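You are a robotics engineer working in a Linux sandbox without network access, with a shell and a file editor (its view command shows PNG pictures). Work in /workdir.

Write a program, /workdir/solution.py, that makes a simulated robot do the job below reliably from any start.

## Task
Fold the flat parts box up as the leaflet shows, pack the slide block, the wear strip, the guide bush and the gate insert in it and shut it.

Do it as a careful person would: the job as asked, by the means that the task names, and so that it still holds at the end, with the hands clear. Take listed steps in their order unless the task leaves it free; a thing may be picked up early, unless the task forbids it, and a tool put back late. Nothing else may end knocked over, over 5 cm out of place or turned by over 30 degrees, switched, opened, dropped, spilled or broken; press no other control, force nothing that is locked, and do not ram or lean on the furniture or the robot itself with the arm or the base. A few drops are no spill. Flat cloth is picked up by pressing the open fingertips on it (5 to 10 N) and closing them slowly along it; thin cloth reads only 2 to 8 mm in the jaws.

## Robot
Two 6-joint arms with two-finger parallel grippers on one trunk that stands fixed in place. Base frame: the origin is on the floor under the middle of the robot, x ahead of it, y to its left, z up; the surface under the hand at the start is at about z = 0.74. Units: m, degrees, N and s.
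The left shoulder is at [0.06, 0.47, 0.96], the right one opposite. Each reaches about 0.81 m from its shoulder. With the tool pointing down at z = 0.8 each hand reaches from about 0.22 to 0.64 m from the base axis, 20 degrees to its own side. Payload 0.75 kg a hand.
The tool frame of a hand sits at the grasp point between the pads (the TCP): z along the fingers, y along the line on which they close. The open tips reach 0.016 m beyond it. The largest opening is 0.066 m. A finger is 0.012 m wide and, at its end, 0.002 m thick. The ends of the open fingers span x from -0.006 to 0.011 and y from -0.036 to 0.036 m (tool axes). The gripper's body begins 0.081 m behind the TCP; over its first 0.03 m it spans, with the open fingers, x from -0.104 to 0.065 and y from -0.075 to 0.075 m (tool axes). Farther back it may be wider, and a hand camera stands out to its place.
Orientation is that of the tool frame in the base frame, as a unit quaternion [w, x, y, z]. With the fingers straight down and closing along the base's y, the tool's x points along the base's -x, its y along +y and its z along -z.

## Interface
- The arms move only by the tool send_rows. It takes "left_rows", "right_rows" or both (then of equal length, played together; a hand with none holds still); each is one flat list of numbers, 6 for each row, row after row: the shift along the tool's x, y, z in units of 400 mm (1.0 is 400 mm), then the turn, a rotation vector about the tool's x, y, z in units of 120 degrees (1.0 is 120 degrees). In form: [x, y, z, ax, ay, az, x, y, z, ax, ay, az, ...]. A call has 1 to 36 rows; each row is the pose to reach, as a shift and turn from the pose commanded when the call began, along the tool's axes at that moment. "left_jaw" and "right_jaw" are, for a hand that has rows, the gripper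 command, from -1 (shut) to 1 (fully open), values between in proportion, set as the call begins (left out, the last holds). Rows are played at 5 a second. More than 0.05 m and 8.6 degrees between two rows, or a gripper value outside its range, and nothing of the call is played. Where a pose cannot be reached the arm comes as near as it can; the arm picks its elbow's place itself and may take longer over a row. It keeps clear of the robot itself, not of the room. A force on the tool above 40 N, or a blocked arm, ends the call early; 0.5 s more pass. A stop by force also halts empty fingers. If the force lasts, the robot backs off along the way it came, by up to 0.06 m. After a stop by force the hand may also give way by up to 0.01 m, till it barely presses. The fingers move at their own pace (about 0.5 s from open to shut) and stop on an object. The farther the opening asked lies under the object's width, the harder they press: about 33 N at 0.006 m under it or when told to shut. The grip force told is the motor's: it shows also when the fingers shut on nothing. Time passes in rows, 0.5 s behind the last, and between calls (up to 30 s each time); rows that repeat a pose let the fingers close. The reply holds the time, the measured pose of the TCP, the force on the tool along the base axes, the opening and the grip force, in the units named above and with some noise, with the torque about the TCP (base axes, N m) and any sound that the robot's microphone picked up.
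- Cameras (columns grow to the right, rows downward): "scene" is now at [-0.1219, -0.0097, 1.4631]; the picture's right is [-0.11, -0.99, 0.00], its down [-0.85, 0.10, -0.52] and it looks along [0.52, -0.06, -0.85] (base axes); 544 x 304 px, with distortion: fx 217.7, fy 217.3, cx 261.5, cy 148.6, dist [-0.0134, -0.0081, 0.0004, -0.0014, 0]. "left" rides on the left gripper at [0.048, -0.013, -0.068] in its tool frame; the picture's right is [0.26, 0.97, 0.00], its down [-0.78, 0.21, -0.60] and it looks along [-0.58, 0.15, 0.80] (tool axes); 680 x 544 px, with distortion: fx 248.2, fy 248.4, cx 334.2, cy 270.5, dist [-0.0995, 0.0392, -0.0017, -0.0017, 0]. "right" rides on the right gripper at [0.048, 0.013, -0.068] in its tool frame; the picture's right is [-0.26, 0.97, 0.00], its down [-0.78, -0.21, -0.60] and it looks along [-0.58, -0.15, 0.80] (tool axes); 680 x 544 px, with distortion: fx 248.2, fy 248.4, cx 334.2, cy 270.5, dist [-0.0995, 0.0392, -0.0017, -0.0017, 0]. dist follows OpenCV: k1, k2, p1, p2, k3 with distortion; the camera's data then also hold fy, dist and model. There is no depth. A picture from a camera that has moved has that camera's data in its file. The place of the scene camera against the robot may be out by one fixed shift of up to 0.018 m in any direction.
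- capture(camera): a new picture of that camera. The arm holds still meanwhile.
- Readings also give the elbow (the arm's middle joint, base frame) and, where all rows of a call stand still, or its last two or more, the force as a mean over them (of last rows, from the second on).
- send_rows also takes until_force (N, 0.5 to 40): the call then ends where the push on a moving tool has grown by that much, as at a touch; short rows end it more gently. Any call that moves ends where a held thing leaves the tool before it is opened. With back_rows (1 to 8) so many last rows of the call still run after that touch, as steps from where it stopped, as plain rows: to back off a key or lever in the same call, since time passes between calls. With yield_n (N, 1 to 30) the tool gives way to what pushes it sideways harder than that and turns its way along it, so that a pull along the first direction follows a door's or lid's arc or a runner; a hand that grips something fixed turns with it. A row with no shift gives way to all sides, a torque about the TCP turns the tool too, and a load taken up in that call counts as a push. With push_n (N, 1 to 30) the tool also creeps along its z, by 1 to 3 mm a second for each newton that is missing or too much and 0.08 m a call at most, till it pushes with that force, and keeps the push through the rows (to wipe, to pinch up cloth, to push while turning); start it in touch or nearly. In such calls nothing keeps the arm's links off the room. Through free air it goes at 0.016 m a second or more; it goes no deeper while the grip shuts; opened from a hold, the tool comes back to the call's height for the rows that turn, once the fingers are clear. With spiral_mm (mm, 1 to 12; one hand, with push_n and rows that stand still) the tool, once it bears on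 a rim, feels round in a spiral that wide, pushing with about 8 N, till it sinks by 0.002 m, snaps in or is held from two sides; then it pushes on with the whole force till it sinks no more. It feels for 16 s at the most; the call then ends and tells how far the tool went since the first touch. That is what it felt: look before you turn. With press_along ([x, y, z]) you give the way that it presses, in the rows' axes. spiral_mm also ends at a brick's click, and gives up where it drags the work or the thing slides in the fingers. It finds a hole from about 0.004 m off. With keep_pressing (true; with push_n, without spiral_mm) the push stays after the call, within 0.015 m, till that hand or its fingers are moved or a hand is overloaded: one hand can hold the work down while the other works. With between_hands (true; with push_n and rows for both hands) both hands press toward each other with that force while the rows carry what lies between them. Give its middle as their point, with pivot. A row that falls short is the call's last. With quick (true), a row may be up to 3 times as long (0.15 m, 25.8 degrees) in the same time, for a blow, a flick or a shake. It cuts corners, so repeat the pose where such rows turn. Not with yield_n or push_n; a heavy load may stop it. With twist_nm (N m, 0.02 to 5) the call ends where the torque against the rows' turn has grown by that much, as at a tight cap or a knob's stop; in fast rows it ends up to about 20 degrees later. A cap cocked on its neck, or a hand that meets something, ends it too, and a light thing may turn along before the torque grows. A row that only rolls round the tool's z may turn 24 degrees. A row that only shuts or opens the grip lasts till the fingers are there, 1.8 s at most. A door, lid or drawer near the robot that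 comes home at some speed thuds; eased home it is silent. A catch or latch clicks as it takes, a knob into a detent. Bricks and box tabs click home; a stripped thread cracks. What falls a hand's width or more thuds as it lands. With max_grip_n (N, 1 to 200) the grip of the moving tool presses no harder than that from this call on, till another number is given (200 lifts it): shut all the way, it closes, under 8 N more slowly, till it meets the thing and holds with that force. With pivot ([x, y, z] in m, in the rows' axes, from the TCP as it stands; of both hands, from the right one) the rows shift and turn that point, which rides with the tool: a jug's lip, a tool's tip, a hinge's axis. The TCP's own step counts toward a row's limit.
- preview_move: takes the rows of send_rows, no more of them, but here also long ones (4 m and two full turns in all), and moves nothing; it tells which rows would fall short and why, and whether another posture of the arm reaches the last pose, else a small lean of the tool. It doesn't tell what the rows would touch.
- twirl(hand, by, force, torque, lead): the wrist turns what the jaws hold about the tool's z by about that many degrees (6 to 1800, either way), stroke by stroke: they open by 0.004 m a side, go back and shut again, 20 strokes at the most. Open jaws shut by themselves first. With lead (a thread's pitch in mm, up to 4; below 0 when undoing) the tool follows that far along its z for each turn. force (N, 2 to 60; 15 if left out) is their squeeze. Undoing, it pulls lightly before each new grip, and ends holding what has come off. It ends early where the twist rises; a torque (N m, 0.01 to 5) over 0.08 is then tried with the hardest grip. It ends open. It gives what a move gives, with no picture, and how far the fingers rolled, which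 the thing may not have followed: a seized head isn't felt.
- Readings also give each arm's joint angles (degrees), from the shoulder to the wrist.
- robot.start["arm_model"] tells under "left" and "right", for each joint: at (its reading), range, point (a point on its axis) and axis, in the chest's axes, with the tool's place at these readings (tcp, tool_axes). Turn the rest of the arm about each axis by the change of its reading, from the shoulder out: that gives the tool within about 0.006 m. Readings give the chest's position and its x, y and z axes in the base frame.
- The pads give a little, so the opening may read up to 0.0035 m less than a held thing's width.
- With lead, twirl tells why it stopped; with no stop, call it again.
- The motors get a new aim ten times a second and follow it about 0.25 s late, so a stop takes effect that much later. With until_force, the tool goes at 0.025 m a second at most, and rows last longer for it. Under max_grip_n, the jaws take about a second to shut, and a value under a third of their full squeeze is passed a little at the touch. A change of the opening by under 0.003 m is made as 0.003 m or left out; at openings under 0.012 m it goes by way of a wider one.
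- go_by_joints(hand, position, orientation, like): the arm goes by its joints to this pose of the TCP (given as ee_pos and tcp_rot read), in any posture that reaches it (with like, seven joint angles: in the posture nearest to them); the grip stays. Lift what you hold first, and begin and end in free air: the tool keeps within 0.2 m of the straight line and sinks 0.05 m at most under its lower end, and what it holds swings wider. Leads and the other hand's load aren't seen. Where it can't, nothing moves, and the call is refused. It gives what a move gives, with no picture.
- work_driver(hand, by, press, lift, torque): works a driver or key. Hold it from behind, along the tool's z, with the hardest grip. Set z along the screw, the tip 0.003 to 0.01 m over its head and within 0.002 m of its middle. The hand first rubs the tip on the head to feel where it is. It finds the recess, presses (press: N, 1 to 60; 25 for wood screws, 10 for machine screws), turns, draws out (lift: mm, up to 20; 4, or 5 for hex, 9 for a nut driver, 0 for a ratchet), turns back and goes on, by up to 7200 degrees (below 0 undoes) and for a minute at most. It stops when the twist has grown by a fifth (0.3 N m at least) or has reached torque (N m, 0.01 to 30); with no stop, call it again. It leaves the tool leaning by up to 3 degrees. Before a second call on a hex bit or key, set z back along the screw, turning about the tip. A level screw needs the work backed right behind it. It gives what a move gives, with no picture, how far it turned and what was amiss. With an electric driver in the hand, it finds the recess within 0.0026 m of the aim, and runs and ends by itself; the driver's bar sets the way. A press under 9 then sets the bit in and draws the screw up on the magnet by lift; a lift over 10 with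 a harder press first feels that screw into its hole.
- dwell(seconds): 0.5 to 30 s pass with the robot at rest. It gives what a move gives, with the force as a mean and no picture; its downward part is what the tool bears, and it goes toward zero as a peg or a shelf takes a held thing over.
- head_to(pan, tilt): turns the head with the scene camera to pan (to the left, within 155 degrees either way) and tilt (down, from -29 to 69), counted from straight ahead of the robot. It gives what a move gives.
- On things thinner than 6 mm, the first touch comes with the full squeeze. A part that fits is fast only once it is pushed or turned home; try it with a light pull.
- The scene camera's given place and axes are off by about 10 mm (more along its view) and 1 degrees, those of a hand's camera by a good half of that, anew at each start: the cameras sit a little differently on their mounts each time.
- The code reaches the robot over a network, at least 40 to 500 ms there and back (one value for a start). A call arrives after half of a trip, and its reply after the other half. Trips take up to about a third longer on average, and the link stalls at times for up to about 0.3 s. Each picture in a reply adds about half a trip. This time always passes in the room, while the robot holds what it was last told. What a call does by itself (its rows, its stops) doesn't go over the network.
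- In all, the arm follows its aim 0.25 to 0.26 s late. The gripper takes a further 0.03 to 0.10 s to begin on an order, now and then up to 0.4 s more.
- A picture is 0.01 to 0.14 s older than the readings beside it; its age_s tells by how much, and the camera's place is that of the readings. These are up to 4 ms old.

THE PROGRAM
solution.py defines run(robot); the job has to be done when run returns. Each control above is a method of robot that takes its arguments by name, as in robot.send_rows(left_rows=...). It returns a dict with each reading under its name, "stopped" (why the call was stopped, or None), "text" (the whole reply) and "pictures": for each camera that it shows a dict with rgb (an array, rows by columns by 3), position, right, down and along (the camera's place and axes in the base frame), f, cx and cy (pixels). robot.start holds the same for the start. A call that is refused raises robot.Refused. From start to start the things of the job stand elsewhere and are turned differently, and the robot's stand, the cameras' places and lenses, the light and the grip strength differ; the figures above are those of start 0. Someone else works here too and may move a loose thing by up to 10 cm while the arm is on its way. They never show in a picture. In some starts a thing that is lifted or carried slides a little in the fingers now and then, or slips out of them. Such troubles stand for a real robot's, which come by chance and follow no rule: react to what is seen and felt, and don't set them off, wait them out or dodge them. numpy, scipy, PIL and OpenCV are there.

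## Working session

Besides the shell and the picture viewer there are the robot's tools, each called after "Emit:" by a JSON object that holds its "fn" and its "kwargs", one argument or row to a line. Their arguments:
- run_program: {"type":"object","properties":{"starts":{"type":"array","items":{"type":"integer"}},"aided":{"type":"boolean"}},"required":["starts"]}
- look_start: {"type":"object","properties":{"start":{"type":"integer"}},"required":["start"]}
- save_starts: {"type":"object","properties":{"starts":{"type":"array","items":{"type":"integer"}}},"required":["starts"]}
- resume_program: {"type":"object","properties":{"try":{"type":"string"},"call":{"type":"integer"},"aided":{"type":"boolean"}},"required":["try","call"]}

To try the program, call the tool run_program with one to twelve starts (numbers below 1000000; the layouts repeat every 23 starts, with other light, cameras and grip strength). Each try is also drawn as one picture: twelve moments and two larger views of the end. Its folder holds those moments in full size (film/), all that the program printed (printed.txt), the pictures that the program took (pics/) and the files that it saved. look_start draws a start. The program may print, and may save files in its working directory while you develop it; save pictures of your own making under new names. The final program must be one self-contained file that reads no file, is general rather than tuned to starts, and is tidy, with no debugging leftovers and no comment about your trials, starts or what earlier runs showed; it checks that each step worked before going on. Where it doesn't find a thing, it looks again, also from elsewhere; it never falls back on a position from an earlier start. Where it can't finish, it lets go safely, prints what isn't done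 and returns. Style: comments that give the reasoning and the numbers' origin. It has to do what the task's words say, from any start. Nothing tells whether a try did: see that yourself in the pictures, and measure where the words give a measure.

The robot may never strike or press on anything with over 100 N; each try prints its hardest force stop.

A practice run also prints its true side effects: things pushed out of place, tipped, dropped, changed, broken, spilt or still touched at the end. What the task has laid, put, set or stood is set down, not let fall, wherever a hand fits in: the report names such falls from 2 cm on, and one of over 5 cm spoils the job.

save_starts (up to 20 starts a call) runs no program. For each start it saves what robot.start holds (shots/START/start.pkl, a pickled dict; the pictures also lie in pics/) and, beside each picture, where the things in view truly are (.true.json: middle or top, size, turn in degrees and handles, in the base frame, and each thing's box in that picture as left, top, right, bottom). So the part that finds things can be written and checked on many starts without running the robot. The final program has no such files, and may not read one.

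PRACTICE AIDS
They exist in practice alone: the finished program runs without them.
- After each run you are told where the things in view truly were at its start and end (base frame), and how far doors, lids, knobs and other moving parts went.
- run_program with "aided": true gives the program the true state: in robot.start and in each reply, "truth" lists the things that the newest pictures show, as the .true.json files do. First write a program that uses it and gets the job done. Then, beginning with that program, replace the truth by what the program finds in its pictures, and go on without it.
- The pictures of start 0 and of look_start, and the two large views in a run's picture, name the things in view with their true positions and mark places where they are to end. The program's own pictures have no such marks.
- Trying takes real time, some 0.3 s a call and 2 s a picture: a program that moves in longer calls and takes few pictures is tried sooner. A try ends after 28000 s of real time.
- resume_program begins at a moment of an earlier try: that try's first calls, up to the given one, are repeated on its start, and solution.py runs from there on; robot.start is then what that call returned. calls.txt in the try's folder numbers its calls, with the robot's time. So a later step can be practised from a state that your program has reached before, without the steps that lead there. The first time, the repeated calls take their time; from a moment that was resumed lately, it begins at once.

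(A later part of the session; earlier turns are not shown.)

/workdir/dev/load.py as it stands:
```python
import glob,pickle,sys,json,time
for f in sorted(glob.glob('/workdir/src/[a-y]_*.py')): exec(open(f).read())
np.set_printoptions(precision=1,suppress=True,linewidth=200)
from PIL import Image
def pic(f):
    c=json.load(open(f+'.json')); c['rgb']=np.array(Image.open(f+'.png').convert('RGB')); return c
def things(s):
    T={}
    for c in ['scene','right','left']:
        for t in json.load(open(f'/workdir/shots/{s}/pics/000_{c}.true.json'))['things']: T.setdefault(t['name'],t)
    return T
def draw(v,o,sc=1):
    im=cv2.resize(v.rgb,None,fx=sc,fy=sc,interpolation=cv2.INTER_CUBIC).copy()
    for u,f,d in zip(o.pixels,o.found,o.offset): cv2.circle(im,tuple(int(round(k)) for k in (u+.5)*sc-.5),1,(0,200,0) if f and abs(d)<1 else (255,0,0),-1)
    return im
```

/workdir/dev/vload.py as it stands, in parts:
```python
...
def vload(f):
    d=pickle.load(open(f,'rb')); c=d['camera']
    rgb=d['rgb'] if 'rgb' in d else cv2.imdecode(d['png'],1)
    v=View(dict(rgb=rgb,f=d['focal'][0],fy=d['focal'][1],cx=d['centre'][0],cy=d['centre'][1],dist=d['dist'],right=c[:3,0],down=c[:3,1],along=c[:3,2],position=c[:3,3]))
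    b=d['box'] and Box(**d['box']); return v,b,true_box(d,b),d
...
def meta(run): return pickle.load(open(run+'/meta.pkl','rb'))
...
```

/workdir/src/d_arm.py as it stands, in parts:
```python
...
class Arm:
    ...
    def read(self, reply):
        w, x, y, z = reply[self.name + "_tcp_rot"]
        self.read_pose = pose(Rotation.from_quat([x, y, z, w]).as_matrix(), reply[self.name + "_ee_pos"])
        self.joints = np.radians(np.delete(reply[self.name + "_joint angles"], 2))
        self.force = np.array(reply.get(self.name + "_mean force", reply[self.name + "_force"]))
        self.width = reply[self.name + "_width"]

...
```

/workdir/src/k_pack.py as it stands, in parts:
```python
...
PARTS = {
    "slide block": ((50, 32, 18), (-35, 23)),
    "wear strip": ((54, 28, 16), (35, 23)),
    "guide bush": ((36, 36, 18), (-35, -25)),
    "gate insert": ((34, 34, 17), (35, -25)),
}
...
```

```bash
cd /workdir; cat src/k_pack.py src/m_shut.py; cat dev/e.py dev/dbg.py dev/x.sh dev/show.py dev/vload.py
```

```text
# ---------------------------------------------------------------- packing
# name: size (mm), its place in the box (mm). The long parts go in the back row, as the hand leans
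# in over the front wall; all stay 15 mm clear of where wings and flap come down.
PARTS = {
    "slide block": ((50, 32, 18), (-35, 23)),
    "wear strip": ((54, 28, 16), (35, 23)),
    "guide bush": ((36, 36, 18), (-35, -25)),
    "gate insert": ((34, 34, 17), (35, -25)),
}
CARRY_HEIGHT = 64 * MM   # the walls are 52 mm high


class Transfer:
    """One way to take a part and set it in the box; the hand leans, as the box is at the end of its reach."""

    def __init__(self, arm, name, part, box, toward, side, lean, way):
        size, place = PARTS[name]
        self.width = np.abs(np.cross(toward, Z)) @ size * MM if name != "guide bush" else size[0] * MM
        R = leaning(lean, toward, side * np.cross(toward, Z))
        seat = placed(R @ Z * (size[2] * MM / 2 - 4.5 * MM) / np.cos(lean), R)
        target = box.frame @ pose(turn(Z * (-np.pi / 2 - np.arctan2(toward[1], toward[0]))), np.r_[place, size[2] / 2] * MM + Z * CARD)
        self.pick, self.place = part @ seat, target @ seat
        swing = rotvec_of(target[:3, :3] @ part[:3, :3].T)[2]
        swing -= 2 * np.pi * np.sign(swing) * way
        height = TABLE + CARRY_HEIGHT + size[2] * MM / 2
        n = int(max(np.linalg.norm(target[:2, 3] - part[:2, 3]) / (20 * MM), abs(swing) / (7 * DEG))) + 1
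        self.path = [pose(turn(Z * swing * k / n) @ part[:3, :3], np.r_[part[:2, 3] + (target[:2, 3] - part[:2, 3]) * k / n, height]) @ seat
                     for k in range(n + 1)]
        self.ease = arm.path_ease([self.pick] + self.path + [self.place])
        self.room = clearance(self.place, self.width + 8 * MM, box.rims(["top", "left side", "right side"]))


def floor_pin(arm, box, x):
    """The shut fingers on the floor, leaning in over the front wall, clear of the other hand; with their ease."""
    poses = [box.frame @ placed(np.array([x, -10 * MM, CARD]), leaning(28 * DEG, -Y, side * X)) for side in (1, -1)]
    return max(((min(arm.ease(T), arm.ease(raised(T, HOVER))), T) for T in poses), key=lambda pair: pair[0])


def packing_ease(arm, box):
    """Ease of the left hand over the box's far corners."""
    return min(max(arm.ease(box.frame @ placed(np.array([x, 23, 7]) * MM, leaning(lean * DEG, -Y, side * X)))
                   for lean in (16, 25, 34) for side in (1, -1)) for x in (-35, 35))


def best_transfer(arm, name, part, box):
    directions = np.radians(np.arange(0, 360, 30 if name == "guide bush" else 90))
    leans = np.radians((6, 12, 18, 24) if PARTS[name][1][1] < 0 else (16, 22, 28, 34))
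    choice = [Transfer(arm, name, part, box, heading(d), side, lean, way) for d in directions for side in (1, -1) for lean in leans for way in (0, 1)]
    # A grip across the length leaves only 6 mm beside each finger, so it is second choice.
    return max(choice, key=lambda t: min(t.ease, 10 * DEG, t.room / MM * DEG) - 7 * DEG * (t.width > 40 * MM) - 0.1 * DEG * len(t.path))
# ---------------------------------------------------------------- shutting the lid
class Lid:
    """One finger pushes the lid over from behind while the other tucks the flap in ahead of it.

    A state is the back wall's angle, the lid's, and how far the hand's lean lags behind the lid (degrees)."""
    PUSH = [(75, 12, 30), (89, 28, 50), (90, 55, 93)]
    DOWN = [(89, 78, 44), (89, 80, 70), (89, 84, 95), (89, 93, 92)]

    def __init__(self, hands, arm, box):
        self.hands, self.arm, self.box = hands, arm, box
        self.start = (box.folds["back"] / DEG, box.folds["lid"] / DEG, 15)
        self.ease, self.side = max((self.ease_with(side), side) for side in (1, -1))
        self.approach = self.behind(*self.start, 0, gap=14).T
        self.hover = raised(backed(self.approach, 55 * MM), 0.12)

    def ease_with(self, side):
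        self.side = side
        return self.arm.path_ease([self.behind(*state, 0).T for state in [self.start] + self.PUSH + self.DOWN])

    def behind(self, back, lid, lag, opening, gap=0, press=0):
        """The pushing fingertip on the lid's outer face, 32 mm from the flap."""
        panel = self.box.bent(back=back, lid=lid).panel_poses()["lid"]
        R = self.box.frame[:3, :3] @ turn(X * (back + lid - 90 - lag) * DEG) @ axes(-Z, self.side * Y)
        at = finger(self.side, opening)
        return Push(placed(carry(panel, crease_line("flap")[0] * Y - np.array([0, 32, gap]) * MM), R, at), panel[:3, 2] * press, at)

    def through(self, states, opening, **more):
        path = []
        for a, b in zip(np.array(states), np.array(states[1:])):
            n = int(abs(b[0] + b[1] - a[0] - a[1]) / 3.5 + abs(b[2] - a[2]) / 8) + 1
            path += [self.behind(*(a + (b - a) * (k + 1) / n), opening, **more) for k in range(n)]
        self.hands.play(self.arm, path)
        log('    ', peek(self.hands, self.arm), self.arm.lag() / MM)  #DBG

    def pinch(self, back, lid, flap):
        """One tip behind the lid and one outside the flap, and the opening that this takes."""
        poses = self.box.bent(back=back, lid=lid, flap=flap).panel_poses()
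        crease = crease_line("flap")[0] * Y
        on_lid, on_flap = carry(poses["lid"], crease - Y * 32 * MM), carry(poses["flap"], crease + Y * 26 * MM)
        across = on_lid - on_flap
        opening, R = np.linalg.norm(across), axes(np.cross(across, self.box.frame[:3, 0]), self.side * across)
        return placed(on_lid, R, finger(self.side, opening)), opening

    def push_over(self):
        hands, arm = self.hands, self.arm
        hands.move(arm, backed(self.approach, 55 * MM), step=20 * MM, jaw=0, max_grip_n=FULL_GRIP)
        hands.settle(arm)
        hands.move(arm, self.approach)
        self.through([self.start] + self.PUSH, 0, gap=2)
        for opening in np.array([15, 30, 45, 58]) * MM:
            hands.play(arm, [self.behind(*self.PUSH[-1], opening)], opening)
        hands.play(arm, [self.behind(90, 55, lag, opening) for lag in (87, 80, 73, 68)])
        hands.settle(arm, finger(self.side, opening))

    def tuck(self):
        """The flap rests wide open, so that its spring holds the shut lid; it is pinched in only to pass the wall."""
        hands, arm = self.hands, self.arm
        for lid, flap in ((57, 72), (59, 85), (61, 98), (63, 110)):
            goal, opening = self.pinch(89, lid, flap)
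            hands.play(arm, [goal] * 2, opening)
            log('     pinch', peek(hands, arm), arm.lag() / MM, '%.1f' % (arm.width / MM))  #DBG
        for lids in ((65, 67, 69), (71, 73, 75), (76, 77, 78)):
            hands.play(arm, [self.pinch(89, lid, 110)[0] for lid in lids])
            log('    ', peek(hands, arm), arm.lag() / MM, arm.force)  #DBG
            if arm.lag()[2] < -6 * MM:
                raise Mishap("the lid has come down on a wall")
        self.through(self.DOWN, opening, press=1)
        hands.play(arm, [self.behind(*self.DOWN[-1], opening, press=force) for force in (4, 6, 6)])
        hands.move(arm, raised(arm.aim, 30 * MM), step=4 * MM)
        hands.move(arm, raised(arm.aim, 70 * MM), step=20 * MM)
def pack(self,name):
    H=self.hands; l=H.left; box=self.box
    self.park(H.right)
    def part(): t=H.robot.all[name]; return pose(turn(Z*t['yaw']*DEG),np.array(t['centre'])+self.off)
    t=best_transfer(l,name,part(),box); H.go(l,raised(t.path[0],.04)); H.look(l)
    t=best_transfer(l,name,part(),box)
    log(name,'ease %.0f room %.0f w %.0f lean %.0f'%(t.ease/DEG,t.room/MM,t.width/MM,np.degrees(np.arccos(-t.pick[2,2]))))
    H.go(l,raised(t.path[0],.02)); H.move(l,raised(t.pick,.025),jaw=min(t.width+24*MM,OPEN),max_grip_n=200); H.settle(l); H.move(l,t.pick); H.settle(l)
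    H.set_jaws(l,0); log('  width %.1f'%(l.width/MM),l.lag()/MM)
    try:
        H.move(l,t.path[0]); H.play(l,t.path); H.settle(l); log('  carried %.1f'%(l.width/MM),l.lag()/MM)
        H.move(l,raised(t.place,.008),step=8*MM); H.settle(l); H.move(l,raised(t.place,-.002),step=3*MM); log('  down',l.lag()/MM,l.force)
        H.set_jaws(l,t.width+8*MM); H.move(l,raised(t.place,.09),step=15*MM)
    except Mishap as why: log('  MISHAP',why); self.let_go()
    H.look(l)
    log('  ',[(x['name'],inbox(box,np.array(x['centre'])+self.off),x['tilt']) for x in H.robot.all.values() if x['name']==name])
    if name=='gate insert': self.park(l); self.views=[]; self.look_over({},count=2)
Job.pack=pack

LAST=9
import pickle, time, json, base64, zlib, traceback
np.set_printoptions(precision=1,suppress=True,linewidth=200)
LOG=open('log.txt','w')
def log(*a,**k): print(*a,file=LOG,**k); LOG.flush()
SHORT={'right side':'RS','left side':'LS','back wall':'BW','front wall':'FW','wall top':'WT','inner wall':'IW','right back ear':'RBE','left back ear':'LBE','right front ear':'RFE','left front ear':'LFE','lid':'LID','lid flap':'FLAP','right lid wing':'RW','left lid wing':'LW'}
TRUE={'right side':'right side','left side':'left side','back wall':'back','front wall':'front','wall top':'top','inner wall':'inner','right back ear':'right back ear','left back ear':'left back ear','right front ear':'right front ear','left front ear':'left front ear','lid':'lid','lid flap':'flap','right lid wing':'right wing','left lid wing':'left wing'}
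ABB={TRUE[k]:v for k,v in SHORT.items()}
def tstr(r):
    o=[]
    T={t['name'].replace('flat parts box','').strip():t for t in r.get('truth') or []}
    if '' in T: t=T['']; o.append('[%.0f %.0f %.0f y%d t%s]'%(*(np.array(t['centre'])*1000),t['yaw'],t['tilt']))
    o+=['%s=%d'%(SHORT[n],round(T[n]['now'])) for n in SHORT if n in T and abs(T[n]['now'])>1.5]
    return ' '.join(o)
def true_box(r,old=None):
    T={t['name'].replace('flat parts box','').strip():t for t in r.get('truth') or []}
    if '' not in T: return old
    t=T['']; yaw=t['yaw']*DEG
    f=dict(old.folds) if old else {}
    f.update({TRUE[n]:t['now']*DEG for n,t in T.items() if n in TRUE})
    return Box(T['']['centre'][0],T['']['centre'][1],yaw,f)
class Count:
    def __init__(s,r,n=0): s.r=r; s.n=n; s.start=r.start; s.Refused=r.Refused; s.truth=r.start; s.all={}; s.aided=bool(r.start.get('truth'))
    def __getattr__(s,k):
        f=getattr(s.r,k)
        def g(**kw):
            try: r=f(**kw)
            except s.Refused as e: log('   REFUSED',k,str(e)[:200]); raise
            s.n+=1
            if r.get('truth') and k=='capture': s.truth=r; s.all.update({t['name']:t for t in r['truth']})
            for x in r.get('text','').split('\n'):
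                if any(k in x.lower() for k in ('click','sound','heard','thud','crack')): log('   SOUND',s.n,x[:200])
            return r
        return g
def inbox(box,p): return carry(inverse(box.frame),p)/MM
def fing(a,box,side=-1): return 'B%s A%s w%.1f'%(inbox(box,carry(a.tool,finger(-side,a.width)))[1:],inbox(box,carry(a.tool,finger(side,a.width)))[1:],a.width/MM)
def bstr(b): return '[%.1f %.1f y%.1f] '%(b.x/MM,b.y/MM,b.yaw/DEG)+' '.join('%s=%d'%(SHORT[k],round(b.folds[n]/DEG)) for k,n in TRUE.items() if abs(b.folds[n])>1.5*DEG)
def bdict(b): return b and dict(x=b.x,y=b.y,yaw=b.yaw,folds=dict(b.folds))
META=[]; FITS=[]; JOB=[None]
def keep(H,v,cam):
    v.n=H.robot.n; cv2.imwrite('v%04d.jpg'%v.n,v.rgb[...,::-1],[cv2.IMWRITE_JPEG_QUALITY,94,cv2.IMWRITE_JPEG_SAMPLING_FACTOR,cv2.IMWRITE_JPEG_SAMPLING_FACTOR_444])
    META.append(dict(n=v.n,cam=cam,focal=v.focal,centre=v.centre,dist=v.dist,camera=v.camera,truth=H.robot.truth.get('truth'),box=JOB[0] and bdict(JOB[0].box)))
def dump(job): pickle.dump(dict(views=META,fits=FITS,off=getattr(job,'off',None)),open('meta.pkl','wb'))
VERBOSE=[False]; PEEK=[True]; LAST=None; CHEAT=[True]; CK={}
def peek(H,arm):
    if not (H.robot.aided and PEEK[0]): return ''
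    H.robot.capture(camera=arm.name); return tstr(H.robot.truth)
def tips(f,what):
    a=f.arm; o=[]
    for sd in (-f.side,f.side):
        p=carry(a.tool,finger(sd,a.width))-f.pin; o.append('(%.1f %.1f)'%((p@f.out-f.inset)/MM,(p[2]+CARD)/MM))
    log('    .',what,'A',o[0],'B',o[1],'w %.1f g %.1f'%(a.width/MM,f.hands.reply[a.name+'_grasp_force']),a.force,peek(f.hands,a) if VERBOSE[0] else '')
def calibrated(job):
    t=true_box(job.hands.robot.truth)
    job.off=np.array([job.box.x-t.x,job.box.y-t.y,0]) if t else np.zeros(3); log('OFF',job.off/MM,'scene err',job.scene_error[:3,3]/MM,rotvec_of(job.scene_error[:3,:3])/DEG)
def judged(job,box,unsure):
    R=job.hands.robot; t=true_box(dict(truth=list(R.all.values())),box) if R.aided else None
    FITS.append(dict(views=[v.n for v in job.views[-3:] if hasattr(v,'n')],prior=bdict(job.box),unsure=unsure,got=bdict(box),fit=box.fit,true=bdict(t)))
    doubt=' doubt %.1f'%max(box.doubt[n]/DEG for n in unsure) if unsure else ''
    if t is None or t is box: log('  seen',R.n,bstr(box),'fit %.2f'%box.fit+doubt); return box
    t=t.changed(shift=job.off); e=np.array([box.x-t.x,box.y-t.y])/MM; de={n:(box.folds[n]-t.folds[n])/DEG for n in CREASES}
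    bad=np.hypot(*e)>12 or abs(wrap(box.yaw-t.yaw))>4*DEG or max(map(abs,de.values()))>10
    log('  seen',R.n,'fit %.2f'%box.fit+doubt,'err %.0f %.0f %.0f'%(*e,wrap(box.yaw-t.yaw)/DEG),' '.join('%s%+d'%(ABB[n],d) for n,d in de.items() if abs(d)>3.5),'WRONG' if bad else '','|',bstr(t) if unsure or bad else bstr(t).split(']')[0]+']')
    if bad and CHEAT[0] and box.fit>GOOD_FIT:
        box=refine(job.views[-3:],t,[n for n in CREASES if abs(t.folds[n])>2*DEG or n in unsure],reaches=(12,8,5,3,2)); log('  CHEAT fit %.2f'%box.fit); box.fit=1; box.doubt=dict.fromkeys(CREASES,0)
    return box
def news(r): return ' / '.join(x for x in r['text'].split('\n') if x and not x.startswith(('left_','right_','time:','chest ','head pan','left joints allow','right joints allow')))[:230]
def checkpoint(job,what):
    H=job.hands; k=[w for w,_ in job.steps()].index(what); log('STEP',k,what,'call',H.robot.n,'t=%.0f'%H.reply['time'],'real %.0f'%(time.time()-T0))
    if job.bench is None: return
    d=dict(step=k,n=H.robot.n,key=np.r_[H.left.joints,H.right.joints],arms=[{**vars(a),'goal':vars(a.goal)} for a in H.arms],box=bdict(job.box),bare=np.packbits(job.bench.distance>0),
           more={k:v for k,v in vars(job).items() if k not in ('hands','box','bench','views')},all=H.robot.all)
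    open('step%02d.ck'%k,'wb').write(zlib.compress(pickle.dumps(d))); dump(job)
T0=time.time()
def begin(job,robot):
    JOB[0]=job; H=job.hands; H.robot=Count(robot)
    if robot.start['time']<1: return job,0
    key=np.r_[H.left.joints,H.right.joints]
    d=min((pickle.loads(zlib.decompress(base64.b64decode(c))) for c in CK.values()),key=lambda d:np.abs(d['key']-key).max()); log('resumed, key off %.2f deg'%(np.abs(d['key']-key).max()/DEG))
    H.robot.n=d['n']; H.robot.all=d['all']
    for a,v in zip(H.arms,d['arms']): vars(a).update(v); a.goal=Push(**v['goal'])
    vars(job).update(d['more']); job.box=Box(**d['box']); job.bench=Bench.__new__(Bench)
    bare=np.unpackbits(d['bare'])[:len(MAP_X)*len(MAP_Y)].reshape(len(MAP_X),-1)
    job.bench.distance=(cv2.distanceTransform(bare,cv2.DIST_L2,5)-cv2.distanceTransform(1-bare,cv2.DIST_L2,5))*GRID
    job.views=[H.look(H.right)]
    return job,d['step']
def finish(job,left):
    H=job.hands; H.robot.capture(camera='scene'); log('END','DONE' if not left else 'FAILED','t=%.0f'%H.reply['time'],'real %.0f'%(time.time()-T0),tstr(H.robot.truth)); dump(job)
def hand_gap(H):
    (a,ra),(b,rb)=[hand_balls(x.tool,x.width) for x in H.arms]
    return (np.linalg.norm(a[:,None]-b,axis=2)-ra[:,None]-rb).min()
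#!/bin/bash
# x.sh [checkpoints...] : sources + debug helpers + dev/e.py
cd /workdir; for f in src/[a-y]_*.py dev/dbg.py dev/e.py; do cat $f; echo; echo; done > solution.py
for c in "$@"; do echo "CK['$c']='$(base64 -w0 $c)'" >> solution.py; python3 -c "import pickle,zlib;print('$c','resume call',pickle.loads(zlib.decompress(open('$c','rb').read()))['n'])"; done
python3 -m py_compile solution.py && rm -rf __pycache__; python3 -m pyflakes solution.py 2>/dev/null | grep -i undefined
#!/usr/bin/env python3
# show.py run[:start,start] [from step] [to step] [-v]
import sys,re,glob
a=[x for x in sys.argv[1:] if x!='-v']; verbose='-v' in sys.argv
run,_,st=a[0].partition(':'); lo=int(a[1]) if len(a)>1 else 0; hi=int(a[2]) if len(a)>2 else 99
for d in sorted(glob.glob(f'/workdir/runs/{int(run):03d}_*')):
    if st and re.sub(r'.*start','',d) not in st.split(','): continue
    print('==',d[14:]); last={}; step=0; out=''
    for l in open(d+'/log.txt'):
        l=l.rstrip()
        m=re.match(r'STEP (\d+)',l)
        if m: step=int(m[1])
        def f(m):
            same=m[1] in last and abs(last[m[1]]-int(m[2]))<=1
            if not same: last[m[1]]=int(m[2])
            return '' if same else m[0]
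        if not l.startswith('END'): l=re.sub(r' ([A-Z]{2,4})=(-?\d+)',f,l)
        if not lo<=step<=hi: continue
        if not verbose:
            if l.startswith('    .'): continue
            m=re.match(r'   route room (-?\d+)',l)
            if m and int(m[1])>3: continue
            if re.match(r'  seen \d+ fit (0\.[789]|1)\d* err -?[0-3] -?[0-3] -?[01] *\|[^=]*$',l) and not out.startswith(' slide'): continue
        out=l if not l.startswith(('  seen','   route')) or not out.startswith(' slide') else (' slide' if out!=' slide' or l.startswith('   route') else '')
        l=re.sub(r'(\d)\.\d(?=[ \]])',r'\1',l) if not verbose and 'zero' not in l and 'grip' not in l else l
        l=re.sub(r' +',' ',l).replace('[ ','[').replace('stops so far: ','').replace('the commanded pose is now the measured one','').replace('(the readings are from after the stop)','')
        print(l[:190])
exec(open('/workdir/dev/load.py').read())
import os
def log(*a): pass
_d=open('/workdir/dev/dbg.py').read().replace("LOG=open('log.txt','w')","LOG=open('/dev/null','w')"); exec(_d)
def vload(f):
    d=pickle.load(open(f,'rb')); c=d['camera']
    rgb=d['rgb'] if 'rgb' in d else cv2.imdecode(d['png'],1)
    v=View(dict(rgb=rgb,f=d['focal'][0],fy=d['focal'][1],cx=d['centre'][0],cy=d['centre'][1],dist=d['dist'],right=c[:3,0],down=c[:3,1],along=c[:3,2],position=c[:3,3]))
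    b=d['box'] and Box(**d['box']); return v,b,true_box(d,b),d
def rview(run,m):
    c=m['camera']; rgb=cv2.imread(f"{run}/v{m['n']:04d}.jpg")[...,::-1].copy()
    v=View(dict(rgb=rgb,f=m['focal'][0],fy=m['focal'][1],cx=m['centre'][0],cy=m['centre'][1],dist=m['dist'],right=c[:3,0],down=c[:3,1],along=c[:3,2],position=c[:3,3])); v.n=m['n']; return v
def meta(run): return pickle.load(open(run+'/meta.pkl','rb'))
def overlay(v,box,k=1):
    im=cv2.resize(v.rgb,None,fx=k,fy=k,interpolation=cv2.INTER_CUBIC); o=Outline(v,box); o.snap(2)
    for p,f,d in zip(o.pixels,o.found,o.offset): cv2.circle(im,tuple(int(a) for a in (p+.5)*k),1,(0,255,0) if f and abs(d)<1.2 else (255,0,0),-1)
    return im
def save(f,im): cv2.imwrite(f,im[...,::-1])
def fitcases(pattern):
    import glob
    for run in sorted(glob.glob('/workdir/runs/'+pattern)):
        M=meta(run); V={m['n']:m for m in M['views']}
        for f in M['fits']:
            if f['true'] and f['views']: yield run,f,(lambda run=run,f=f,V=V:[rview(run,V[n]) for n in f['views']]),Box(**f['prior']),Box(**f['got']),Box(**f['true']).changed(shift=M['off'])
```

```bash
cd /workdir; cat src/n_job.py
```

```text
# ---------------------------------------------------------------- the job
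# Where the box best stands for each step (x, y, yaw). Flat panels are prised up with their crease
# pointing at the right shoulder, as the wrist can lean both ways only about that line; the roll
# and the packing need the box within the left arm's reach too.
FOR_SIDES, FOR_FRONT, FOR_ROLL = (0.335, -0.30, -66), (0.37, -0.27, -150), (0.36, -0.17, -83)
FOR_WINGS, FOR_FLAP, FOR_PACKING = (0.31, -0.335, -65), (0.33, -0.19, -156), (0.33, -0.10, -155)
EARS = {"right front ear": FOR_SIDES, "left front ear": FOR_FRONT, "right back ear": FOR_FRONT, "left back ear": FOR_FRONT}
GOOD_FIT = 0.62   # share of the borders found; a wrong pose finds under half


class Job:
    def __init__(self, robot):
        self.hands = Hands(robot)
        self.box = self.bench = None
        self.views = []   # pictures of the box since it was last touched
        self.scene_error = np.eye(4)
        self.stumbled = False   # whether the last attempt ended in a mishap

    # ---- seeing
    def scene(self):
        view = View(self.hands.robot.capture(camera="scene")["pictures"]["scene"])
        view.camera = view.camera @ self.scene_error
        height, width = view.hidden.shape
        deck = np.vstack([view.project([(NEAR_LIMIT, y, TABLE) for y in np.linspace(0.6, -0.8, 15)]), (width, height), (0, height)])
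        view.hidden |= cv2.fillPoly(np.zeros((height, width), np.uint8), [deck.astype(np.int32)], 1) > 0
        keep(self.hands, view, 'scene')  #DBG
        return view

    def park(self, *arms):
        for arm in arms:
            if apart(arm.aim, PARK[arm.name])[0] > 20 * MM:
                self.hands.go(arm, PARK[arm.name])

    def survey(self):
        """Find the blank, calibrate on it, and map the free table. It must lie still through all of it."""
        hands = self.hands
        for pan, tilt in ((-15, 54), (-15, 54), (-35, 50), (5, 50)):
            try:
                self.park(*hands.arms)
                hands.take(hands.robot.head_to(pan=pan, tilt=tilt))
                before = search_box(self.scene(), Box(0, 0, 0))
                if before is None:
                    continue
                self.box = calibrate(hands, before)
                scene = self.scene()
                after = search_box(scene, before)
                if after is None or moved(before, after):
                    continue
                given = scene.camera
                scene.camera = self.box.frame @ inverse(after.frame) @ given
                align_camera(scene, self.box, 10 * MM, 3 * MM)
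                self.scene_error = inverse(given) @ scene.camera
                calibrated(self)  #DBG
                self.look_over({}, count=2)
                self.bench = Bench([scene, self.scene()], self.box)
                return
            except Mishap as why:
                print("looking again:", why)
                self.let_go()
        raise GiveUp("the flat box was not found")

    def fits(self, unsure, slack, guesses=({},)):
        """Fit the box to the newest pictures, starting from each guess at its folds; True if one agrees with them."""
        box = max((follow(self.views[-3:], self.box.bent(**guess), unsure, slack) for guess in guesses), key=lambda box: box.support)
        box = judged(self, box, unsure)  #DBG
        good = box.fit > GOOD_FIT and all(box.doubt[name] < 3 * DEG for name in unsure)
        self.box = box if good else self.box
        return good

    def take_overviews(self, unsure, count):
        arm, box = self.hands.right, self.box
        target = np.mean([points.mean(0) for points in (box.rims(["floor", "lid"]), box.rims(unsure or ["floor"]))], 0)
        for _ in range(count):
            self.hands.go(arm, overview(arm, target, box.frame[:3, 1], 0.31, self.views[-2:]))
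            self.views.append(self.hands.look(arm))

    def look_over(self, unsure, guesses=({},), count=1):
        """Find the box after it was touched. If it is not as expected, look from elsewhere, then search the table."""
        self.take_overviews(unsure, count)
        if self.fits(unsure, 24 * MM, guesses):
            return
        self.views = self.views[-1:]
        self.take_overviews(unsure, 1)
        if self.fits(unsure, 40 * MM, guesses):
            return
        for widen in (0, 30):
            self.park(*self.hands.arms)
            self.box = search_box(self.scene(), self.box, self.bench) or self.box
            self.views = []
            self.take_overviews(unsure, 3)
            bent = {name: int(angle / DEG) for name, angle in self.box.folds.items() if widen and angle > 10 * DEG}
            if self.fits({**{name: (angle - widen, angle + widen) for name, angle in bent.items()}, **unsure}, 24 * MM, guesses):
                return
        raise GiveUp("the box cannot be made out")

    def approach(self, T):
        """Bring the right hand over its work, and make sure from there that the box is still where it was."""
        arm, planned = self.hands.right, self.box
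        self.hands.go(arm, T)
        self.views.append(self.hands.look(arm))
        if not self.fits({}, 8 * MM):
            self.views = []
            self.look_over({}, count=2)
            self.hands.go(arm, T)
        if moved(planned, self.box):
            raise Mishap("the box has been moved")

    # ---- trying, and trying again
    def let_go(self):
        """Open a little, draw the fingers straight out and rise; the left hand goes home."""
        hands = self.hands
        for arm in hands.arms:
            for _ in range(3):
                try:
                    arm.restart()
                    if carry(arm.tool, TIP)[2] < TABLE + 0.16:
                        hands.move(arm, raised(arm.aim, 3 * MM), jaw=min(arm.width + 14 * MM, OPEN), max_grip_n=FULL_GRIP)
                        hands.move(arm, backed(arm.aim, 40 * MM), raised(backed(arm.aim, 40 * MM), 60 * MM))
                    if arm is hands.left:
                        self.park(arm)
                    break
                except Mishap as why:
                    print("letting go:", why)

    def attempt(self, action, unsure, guesses=({},)):
        """Do something to the box, then see what has come of it."""
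        hands, self.stumbled = self.hands, False
        for step in (action, lambda: None, lambda: None):
            try:
                step()
                self.views = [hands.look(hands.right)]
                return self.look_over(unsure, guesses)
            except Mishap as why:
                print("mishap:", why)
                log('  MISHAP', why)  #DBG
                self.stumbled = True
                self.let_go()
        raise GiveUp("the right hand cannot move freely")

    def stand(self, wanted, ease, drift=(0, 0, 0)):
        """Slide the box to where the next step has room and ease, unless it has them already."""
        def slide():
            means = (Tow if upright_sides(self.box) else Drag)(self.hands, self.hands.right, self.bench.route(self.box, place))
            self.approach(means.hover)
            means.run(self.bench.route(self.box, place))
            self.box = place.changed(self.box.folds)

        for _ in range(3):
            place = self.bench.stand(self.box, wanted, ease, drift, not self.stumbled)
            if not moved(self.box, place):
                return
            log(' slide to', bstr(place)[:24])  #DBG
            self.attempt(slide, {})

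    # ---- folding
    def angle(self, name):
        return self.box.folds[name] / DEG

    def prise_up(self, name, along, wanted, ease=lambda box: np.inf):
        """Bring a flat panel to rest at 20 degrees or more, so that a finger fits under its edge."""
        def fork(box):
            return Fork(self.hands, self.hands.right, box, name, along)

        def pump():
            self.approach(fork(self.box).hover)
            working = fork(self.box)
            try:
                working.pump()
            finally:
                self.box = self.box.changed(shift=working.slid())
                working.leave()

        drift = -PANELS[name][1] * 35 * MM
        for _ in range(6):
            if self.angle(name) >= 20:
                return
            self.stand(wanted, lambda box: min(fork(box).ease, ease(box.changed(shift=box.frame[:3, :3] @ drift))), drift)
            log(' pump', name)  #DBG
            self.attempt(pump, {name: (-4, 50)})
        if self.angle(name) < 17:
            raise GiveUp(f"the {name} does not come up")

    def crease(self, name, along, wanted, enough, deepest=136, stages=None):
        """Fold a panel until it rests at `enough` degrees."""
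        def grip(box, depth=22 * MM):
            states = [box.changed({name: angle * DEG}) for angle in np.linspace(50, deepest, 4)]
            return edge_grip(self.hands, self.hands.right, name, along, states, depth)

        def bend():
            steep = self.angle(name) > 50
            held = grip(self.box, 13 * MM if steep and stages else 22 * MM)
            self.approach(raised(held.tool(self.box.changed({name: 90 * DEG})), 80 * MM) if steep else held.hover)
            if steep:
                held.take(self.box, 40 * MM)
                held.check()
            else:
                held.scoop(self.box, self.box.changed({name: max(self.angle(name) + 10, min(self.angle(name) + 27, 55)) * DEG}))
            self.box = held.box
            held.bend(90, 2)
            held.bend(deepest)
            if steep and stages:
                return held.flatten(stages)
            held.bend(0.6 * (deepest - 15) + 6, 1)
            if not stages:
                return held.release(44 * MM)
            held.take_higher(9 * MM)
            held.bend(deepest)
            held.flatten(stages)

        for _ in range(4):
            self.prise_up(name, along, wanted, lambda box: grip(box).ease)
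            self.stand(wanted, lambda box: grip(box).ease)
            log(' bend', name)  #DBG
            self.attempt(bend, {name: (0, 110), **{ear: (-16, 0) for ear in family(name)[1:]}})
            if self.angle(name) >= enough:
                return
        raise GiveUp(f"the {name} does not stay up")

    def ear(self, name):
        side = PANELS[name][0]

        def grip(box):
            return ear_grip(self.hands, self.hands.right, box, name)

        def turn_in():
            held = grip(self.box)
            self.approach(held.hover)
            rest, upright = self.box.folds[side], self.box.changed({side: 86 * DEG})
            # The open jaws meet the leaning ear half way; their squeeze then sets the side upright.
            T = held.tool(upright)
            T[:2, 3] += (carry(held.tool(self.box), TIP) - carry(T, TIP))[:2] / 2
            held.take(upright, 44 * MM, T)
            held.check()
            # The box would spin with the ear, unless the side's far end is levered onto the table.
            outward = PANELS[name][1]
            corner = carry(upright.frame, (91.4 * PANELS[side][1] + 68 * outward) * MM)
            held.slant = about(corner, upright.frame[:3, :3] @ np.cross(outward, Z) * 5 * DEG)
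            held.bend(45, 0)  #DBG
            log(peek(self.hands, held.arm), held.arm.lag() / MM)  #DBG
            held.bend(110, 0)  #DBG
            log('    ', peek(self.hands, held.arm), held.arm.lag() / MM)  #DBG
            held.bend(163, 0)
            log('    ', peek(self.hands, held.arm), held.arm.lag() / MM)  #DBG
            held.bend(90, 0)
            held.slant = np.eye(4)
            held.release(30 * MM)
            self.box = held.box.changed({side: rest})

        for _ in range(4):
            if self.angle(name) >= 78:
                return
            self.stand(EARS[name], lambda box: grip(box).ease)
            log(' ear', name)  #DBG
            self.attempt(turn_in, {name: (-30, 110)})
        if self.angle(name) < 78:
            raise GiveUp(f"the {name} does not stay in")

    def roll(self):
        hands = self.hands

        def roll_over():
            self.approach(Roll(hands, self.box).hover)
            hold = holding_grip(hands, self.box)
            hands.go(hands.left, hold.hover)
            hold.take(self.box, 26 * MM)
            hold.check()
            hold.bring(self.box.bent(left_side=80), 10)
            self.box, self.views = hold.box, [hands.look(hands.right)]
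            self.fits({}, 8 * MM)
            roll = Roll(hands, self.box)
            roll.raise_wall(hold)
            # The wall's spring has shoved the box by some millimetres, and each counts for a degree of the wall.
            self.box = self.box.bent(front=80, left_side=92, left_front_ear=88, right_front_ear=88)
            self.views = [hands.look(hands.right)]
            self.fits({}, 12 * MM)
            roll.box = self.box
            roll.hook()
            hands.play(hands.left, [Push(hold.tool(hold.box), -Z * force) for force in (12, 6, 0)])
            hold.release(26 * MM)
            roll.lock()
            self.park(hands.left)
            roll.leave()

        locked = dict(front=90, top=80, inner=99, left_side=89, right_side=89, left_front_ear=90, right_front_ear=90)
        for _ in range(4):
            self.prise_up("front", 0, FOR_FRONT)
            self.stand(FOR_ROLL, lambda box: Roll(hands, box).ease())
            log(' roll')  #DBG
            self.attempt(roll_over, {"front": (10, 94)}, (locked, dict(top=5), dict(top=35, inner=74)))
            # Only its tabs can hold the wall upright: left to itself it springs back to 45 degrees.
            if self.angle("front") > 84:
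                return
        raise GiveUp("the front wall's tabs are not in their slots")

    def raise_back(self):
        """By a wing, bring back wall and lid upright; they sink back to about 45 degrees."""
        hands, left = self.hands, self.hands.left

        def holds(box):
            """The grip on a wing and, as the empty box would slide rather than bend, a pin on the floor's other half."""
            states = [box] + [box.bent(back=back, lid=0) for back in (45, 89)]
            choice = [(Grip(hands, hands.right, side + " wing", np.array([107 * s, 174, 0]) * MM + Z * CARD / 2, -s * X - Y, states),
                       *floor_pin(left, box, -52 * MM * s)) for side, s in SIDES.items()]
            return max(((min(grip.ease, ease), grip, pin) for grip, ease, pin in choice), key=lambda each: each[0])

        def lift():
            self.approach(holds(self.box)[1].hover)
            _, held, pin = holds(self.box)
            hands.go(left, raised(pin, HOVER))
            hands.move(left, raised(pin, 6 * MM), step=20 * MM, jaw=0)
            hands.play(left, [Push(raised(pin, -0.1 * MM * force), -Z * force) for force in (0, 5, 10, 10)])
            held.take(self.box, 30 * MM)
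            held.check()
            for back in (45, 89, 46):
                held.bring(held.box.bent(back=back, lid=0))
                log('    ', peek(hands, hands.right), hands.right.lag() / MM, 'gap %.0f' % (hand_gap(hands) / MM))  #DBG
            held.release(30 * MM)
            self.box = held.box
            hands.move(left, raised(pin, 10 * MM), raised(backed(pin, 60 * MM), 60 * MM), step=20 * MM)
            self.park(left)

        for _ in range(3):
            self.stand(FOR_PACKING, lambda box: min(holds(box)[0], packing_ease(left, box)))
            log(' lift')  #DBG
            self.attempt(lift, {"back": (0, 60), "lid": (-10, 40)})
            if self.angle("back") > 34:
                return
        raise GiveUp("the back wall does not come up")

    def shut(self):
        hands = self.hands

        def close():
            self.approach(Lid(hands, hands.right, self.box).hover)
            lid = Lid(hands, hands.right, self.box)
            lid.push_over()
            lid.tuck()

        for _ in range(3):
            self.stand(FOR_PACKING, lambda box: Lid(hands, hands.right, box).ease)
            log(' shut')  #DBG
            self.attempt(close, {"back": (14, 92), "lid": (-10, 100)}, (dict(back=88, lid=93, flap=86), dict(back=47, lid=41), {}))
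            if self.angle("back") > 82 and self.angle("back") + self.angle("lid") > 174:
                return
        raise GiveUp("the lid does not stay shut")

    def steps(self):
        return ([("find the box", self.survey)]
                + [(f"raise the {side} side", lambda side=side: self.crease(side + " side", 0, FOR_SIDES, 78, stages=PRESS_DOWN)) for side in SIDES]
                + [(f"turn the {ear} in", lambda ear=ear: self.ear(ear)) for ear in EARS]
                + [("crease the inner wall", lambda: self.crease("inner", 0, FOR_FRONT, 62, 140)),
                   ("roll the front wall and lock its tabs", self.roll)]
                + [(f"fold the {side} wing", lambda side=side: self.crease(side + " wing", 0.2, FOR_WINGS, 85, stages=PRESS_FLAT)) for side in SIDES]
                + [("fold the flap", lambda: self.crease("flap", 0, FOR_FLAP, 50, 113)), ("raise the back wall", self.raise_back)]
                + [(f"pack the {name}", lambda name=name: self.pack(name)) for name in PARTS]
                + [("shut the lid", self.shut)])


def moved(a, b):
    return np.hypot(a.x - b.x, a.y - b.y) > 10 * MM or abs(wrap(a.yaw - b.yaw)) > 4 * DEG


def run(robot):
    job = Job(robot)
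    job, first = begin(job, robot)  #DBG
    left = job.steps()
    left = left[first:LAST]  #DBG
    try:
        while left:
            checkpoint(job, left[0][0])  #DBG
            left[0][1]()
            left.pop(0)
    except (GiveUp, Mishap) as why:
        print(f"Stopped: {why}. Not done: " + "; ".join(what for what, _ in left) + ".")
        log('GAVE UP', left[0][0], why)  #DBG
        job.let_go()
    try:
        job.park(*job.hands.arms)
    except Mishap as why:
        print("The hands could not go home:", why)
    finish(job, left)  #DBG
```

```bash
cd /workdir; dev/show.py 74 | head -40; head -12 runs/073_start17/log.txt; grep -n "STEP" runs/072_start17/log.txt; sed -n '1,6p;378,392p' runs/072_start17/calls.txt | cut -c1-160; nproc
```

```text
== 074_start16
resumed, key off 0.00 deg
STEP 8 roll the front wall and lock its tabs call 456 t=664 real 910
 pump front
 seen 476 fit 0.91 doubt 0 err -1 1 0 WT-4 | [405 -284 y-142] RS=82 LS=82 FW=22 WT=4 IW=72 RBE=80 LBE=82 RFE=81 LFE=81
 tight stand 0.88
 slide to [360 -170 y-88] RS
 seen 479 fit 0.90 err -0 1 0 WT-4 | [405 -284 y-142]
 grip 2.2 [2.2 -0.5 1. ] seen 492 fit 0.94 err 0 1 -0 WT-4 | [359.0 -171.2 y-88.0]
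 roll
 seen 495 fit 0.94 err -0 0 -0 WT-4 | [359 -171 y-88]
 grip 1.9 [-0.2 -1.8 -1.7] seen 504 fit 0.94 err -1 -1 0 WT-4 | [360.0 -170.2 y-88.0]
 [357 -173 741 y-87 t0] FW=40 LBE=85 B[-112 32. ] A[-46 35] w66 [1. -2 -1]
 [357 -172 742 y-88 t1] RS=80 LS=92 FW=86 RFE=89 LFE=90 B[-73 52] A[-17 87] w66 [1. -4 -1]
 seen 514 fit 0.74 err 2 -2 0 FW-5 WT-4 | [360 -168 y-88]
 [357 -171 741 y-88 t0] FW=90 B[-74 50] A[-27 80] w55 [1 -4 -1. ]
 [358 -171 741 y-87 t0] B[-74 50] A[-36 74] w44 [1. -4 -1]
 [358 -171 741 y-87 t0] B[-73 50] A[-44 68] w33 [0 -5. -1]
 [358 -171 741 y-87 t0] RS=84 FW=86 WT=8 IW=109 B[-78 46] A[-45 47] w33 [0 -5. -1]
 [358 -171 741 y-87 t0] RS=86 FW=90 WT=18 IW=127 B[-73 34] A[-51 34] w21 [0 -5 -1]
 [358 -171 741 y-87 t0] WT=43 IW=124 B[-73 22] A[-58 23. ] w14 [0 -5 -1. ]
 [358 -171 741 y-87 t0] RS=88 WT=56 B[-72 20] A[-64 20] w8 [0 -5 -1. ]
 pressed [360 -171 742 y-88 t1] WT=60 IW=119 LBE=81 8 [-0 -3 20] [1 -5 -0]
 eased [360 -170 743 y-88 t1] WT=67 IW=113 8 [-0 -3 19] [1 -6 0]
 slid [360 -170 742 y-88 t1] WT=70 IW=110 B[-72 8] A[-62 8] w9 [0 -3 21] [-1 0 9]
 opened [360 -169 742 y-88 t0] IW=107 B[-71 27] A[-59 27] w12 [-0 -2 22]
 eased [360 -169 742 y-88 t0] 9 [0 -2 22] [1 -6 0]
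 slid [360 -169 742 y-88 t0] B[-71 10] A[-61 11. ] w10 [-0 -3 22] [-1. 0 11]
 opened [360 -169 742 y-88 t0] B[-71 26] A[-59 26] w12 [-0 -3 22]
 eased [360 -169 742 y-88 t0] 9 [0 -2 23] [1 -6 0]
 slid [360 -169 742 y-88 t0] B[-72 10] A[-61 10] w10 [-0 -3 23] [-2 -0 12]
 opened [360 -169 742 y-88 t0] B[-72. 27] A[-59 27] w12 [0 -3. 23]
 pressed [360 -169 743 y-88 t1] LS=88 IW=111 8 [-0 -3 22] [2 -2 0]
 eased [360 -169 743 y-88 t1] WT=74 IW=107 9 [0 -4 21] [2 -3 0]
 SOUND 568 heard: click, click
 slid [359 -169 742 y-88 t0] WT=83 IW=98 B[-72 6. ] A[-63 6. ] w9 [0. -3 22] [-2 -0 8]
 opened [360 -168 742 y-88 t0] B[-72 25] A[-60. 25] w12 [1 -4 23. ]
 seen 581 fit 0.95 doubt 0 err 1 0 0 | [364 -166 y-88]
END DONE t=818 real 1269 [361 -169 741 y-88 t0] RS=89 FW=90 WT=82 IW=98 RBE=80 RFE=90 LFE=90
resumed, key off 0.20 deg
STEP 8 roll the front wall and lock its tabs call 386 t=609 real 616
 slide to [355.0 -255.0 y-150.0] R
   route room 26 of 15
  seen 389 fit 0.02 err 8 72 -72 IW+74 RS+83 RBE+81 LS+6 LFE+90 LBE+86 WRONG | [389.8 -339.1 y-69.0] LS=78 LBE=-7 RFE=81 LFE=-8
  seen 395 fit 0.05 err 25 59 -80 IW+74 RS+83 RBE+81 LS+7 LFE+90 LBE+86 WRONG | [389.8 -339.1 y-69.0] LS=78 LBE=-7 RFE=81 LFE=-8
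  seen 398 fit 0.04 err -7 47 -78 IW+74 RS+83 RBE+81 LS+7 LFE+90 LBE+86 WRONG | [389.8 -339.1 y-69.0] LS=78 LBE=-7 RFE=81 LFE=-8
   search 0.74
  seen 409 fit 0.49 err 1 1 0 IW+76 RS+83 RFE+80 RBE+81 LFE+90 LBE+86 WRONG | [389.8 -339.1 y-69.0] LS=78 LBE=-7 LFE=-8
   search 0.71
  seen 420 fit 0.56 doubt 8.0 err 2 -0 0 IW+79 RS+56 RFE+68 RBE+52 LFE+59 LBE+93 WRONG | [389.8 -339.1 y-69.0] LS=78 LBE=-7 LFE=-8
GAVE UP roll the front wall and lock its tabs the box cannot be made out
1:STEP 0 find the box call 0 t=0 real 0
9:STEP 1 raise the right side call 82 t=119 real 181
38:STEP 2 raise the left side call 171 t=262 real 356
52:STEP 3 turn the right front ear in call 217 t=331 real 430
67:STEP 4 turn the left front ear in call 280 t=442 real 649
76:STEP 5 turn the right back ear in call 313 t=496 real 706
80:STEP 6 turn the left back ear in call 329 t=526 real 738
84:STEP 7 crease the inner wall call 346 t=556 real 770
97:STEP 8 roll the front wall and lock its tabs call 384 t=612 real 845
1 1.3 s go_by_joints
2 3.0 s go_by_joints
3 4.2 s head_to
4 4.3 s capture
5 8.0 s go_by_joints
6 8.8 s send_rows
378 606.1 s send_rows
379 607.5 s send_rows
380 609.4 s send_rows
381 609.5 s capture
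382 611.0 s go_by_joints
383 611.8 s send_rows
384 612.0 s capture
385 617.9 s go_by_joints
386 618.8 s send_rows
387 618.9 s capture
388 620.8 s send_rows
389 622.0 s send_rows
390 622.9 s send_rows
391 623.7 s send_rows
392 624.5 s send_rows
2
```

```bash
cd /workdir; ls shots | head -50 | tr '\n' ' '; ls shots/0 shots/0/pics; python3 - <<'E'
exec(open('/workdir/dev/vload.py').read())
import glob
for run in sorted(glob.glob('runs/072_*')):
    M=meta(run); print(run,[ (m['n'],[t['name'] for t in (m['truth'] or []) if t['name'] in PARTS].__len__()) for m in M['views'] if m['cam']=='left'])
m=[m for m in meta('runs/072_start13')['views'] if m['cam']=='left'][-8]
for t in m['truth']:
    if 'box' not in t['name']: print(t)
E
```

```text
0 1 10 11 12 13 14 15 16 17 18 19 2 20 21 22 3 4 5 6 7 8 9 shots/0:
pics
start.pkl

shots/0/pics:
000_left.json
000_left.png
000_left.true.json
000_right.json
000_right.png
000_right.true.json
000_scene.json
000_scene.png
000_scene.true.json
runs/072_start10 [(35, 4), (38, 4), (41, 4), (44, 4), (47, 4), (50, 4), (53, 4), (56, 4), (59, 4), (72, 4), (75, 4), (78, 4)]
runs/072_start12 [(35, 4), (38, 4), (41, 4), (44, 4), (47, 4), (50, 4), (53, 4), (56, 4), (59, 4), (72, 4), (75, 4), (78, 4)]
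runs/072_start13 [(35, 4), (38, 4), (41, 4), (44, 4), (47, 4), (50, 4), (53, 4), (56, 4), (59, 4), (72, 4), (75, 4), (78, 4), (1157, 4), (1182, 4), (1185, 4), (1208, 4), (1211, 4), (1230, 4), (1233, 4), (1247, 4)]
runs/072_start16 [(35, 4), (38, 4), (41, 4), (44, 4), (47, 4), (50, 4), (53, 4), (56, 4), (59, 4), (72, 4), (75, 4), (78, 4), (964, 4), (983, 4), (986, 4), (1003, 4), (1006, 4), (1028, 4), (1031, 4), (1046, 4)]
runs/072_start17 [(35, 4), (38, 4), (41, 4), (44, 4), (47, 4), (50, 4), (53, 4), (56, 4), (59, 4), (72, 4), (75, 4), (78, 4)]
runs/072_start20 [(35, 4), (38, 4), (41, 4), (44, 4), (47, 4), (50, 4), (53, 4), (56, 4), (59, 4), (72, 4), (75, 4), (78, 4), (973, 4), (995, 4), (998, 4), (1021, 4), (1024, 4), (1044, 4), (1047, 4), (1073, 4)]
runs/072_start3 [(35, 4), (38, 4), (41, 4), (44, 4), (47, 4), (50, 4), (53, 4), (56, 4), (59, 4), (72, 4), (75, 4), (78, 4)]
runs/072_start5 [(35, 4), (38, 4), (41, 4), (44, 4), (47, 4), (50, 4), (53, 4), (56, 4), (59, 4), (72, 4), (75, 4), (78, 4)]
{'name': 'slide block', 'centre': [0.478, 0.113, 0.761], 'size': [0.05, 0.032, 0.018], 'yaw': -135.0, 'tilt': 0, 'foot_top_z': [0.752, 0.77]}
{'name': 'wear strip', 'centre': [0.352, 0.108, 0.76], 'size': [0.054, 0.028, 0.016], 'yaw': -133.0, 'tilt': 0, 'foot_top_z': [0.752, 0.768]}
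{'name': 'guide bush', 'centre': [0.447, 0.083, 0.761], 'size': [0.036, 0.036, 0.018], 'yaw': -71.0, 'tilt': 0, 'foot_top_z': [0.752, 0.77]}
{'name': 'gate insert', 'centre': [0.416, 0.175, 0.76], 'size': [0.034, 0.034, 0.017], 'yaw': -134.0, 'tilt': 0, 'foot_top_z': [0.752, 0.769]}
{'name': 'grey kit board', 'centre': [0.41, 0.119, 0.746], 'size': [0.19, 0.2, 0.012], 'yaw': -134.0, 'tilt': 0, 'foot_top_z': [0.74, 0.752]}
```

```bash
cd /workdir; cat dev/mont.py; python3 dev/mont.py /tmp/a.png 3 0.9 0 runs/072_start13/v1157.jpg runs/072_start13/v1208.jpg runs/072_start16/v0964.jpg runs/072_start20/v0973.jpg runs/072_start13/v1247.jpg runs/072_start3/v0072.jpg
```

```text
import sys
from PIL import Image, ImageDraw
# mont.py out cols scale rot files...
out,cols,sc,rot=sys.argv[1],int(sys.argv[2]),float(sys.argv[3]),int(sys.argv[4])
ims=[]
for f in sys.argv[5:]:
    im=Image.open(f).convert('RGB')
    if rot and 'scene' not in f and 'film' not in f: im=im.rotate(rot)
    im=im.resize((int(im.width*sc),int(im.height*sc)),Image.LANCZOS)
    ImageDraw.Draw(im).text((3,3),f.split('/')[-1],fill=(255,0,0))
    ims.append(im)
w=max(i.width for i in ims);h=max(i.height for i in ims)
W=Image.new('RGB',(w*cols,h*((len(ims)+cols-1)//cols)))
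for k,i in enumerate(ims): W.paste(i,((k%cols)*w,(k//cols)*h))
W.save(out)
```

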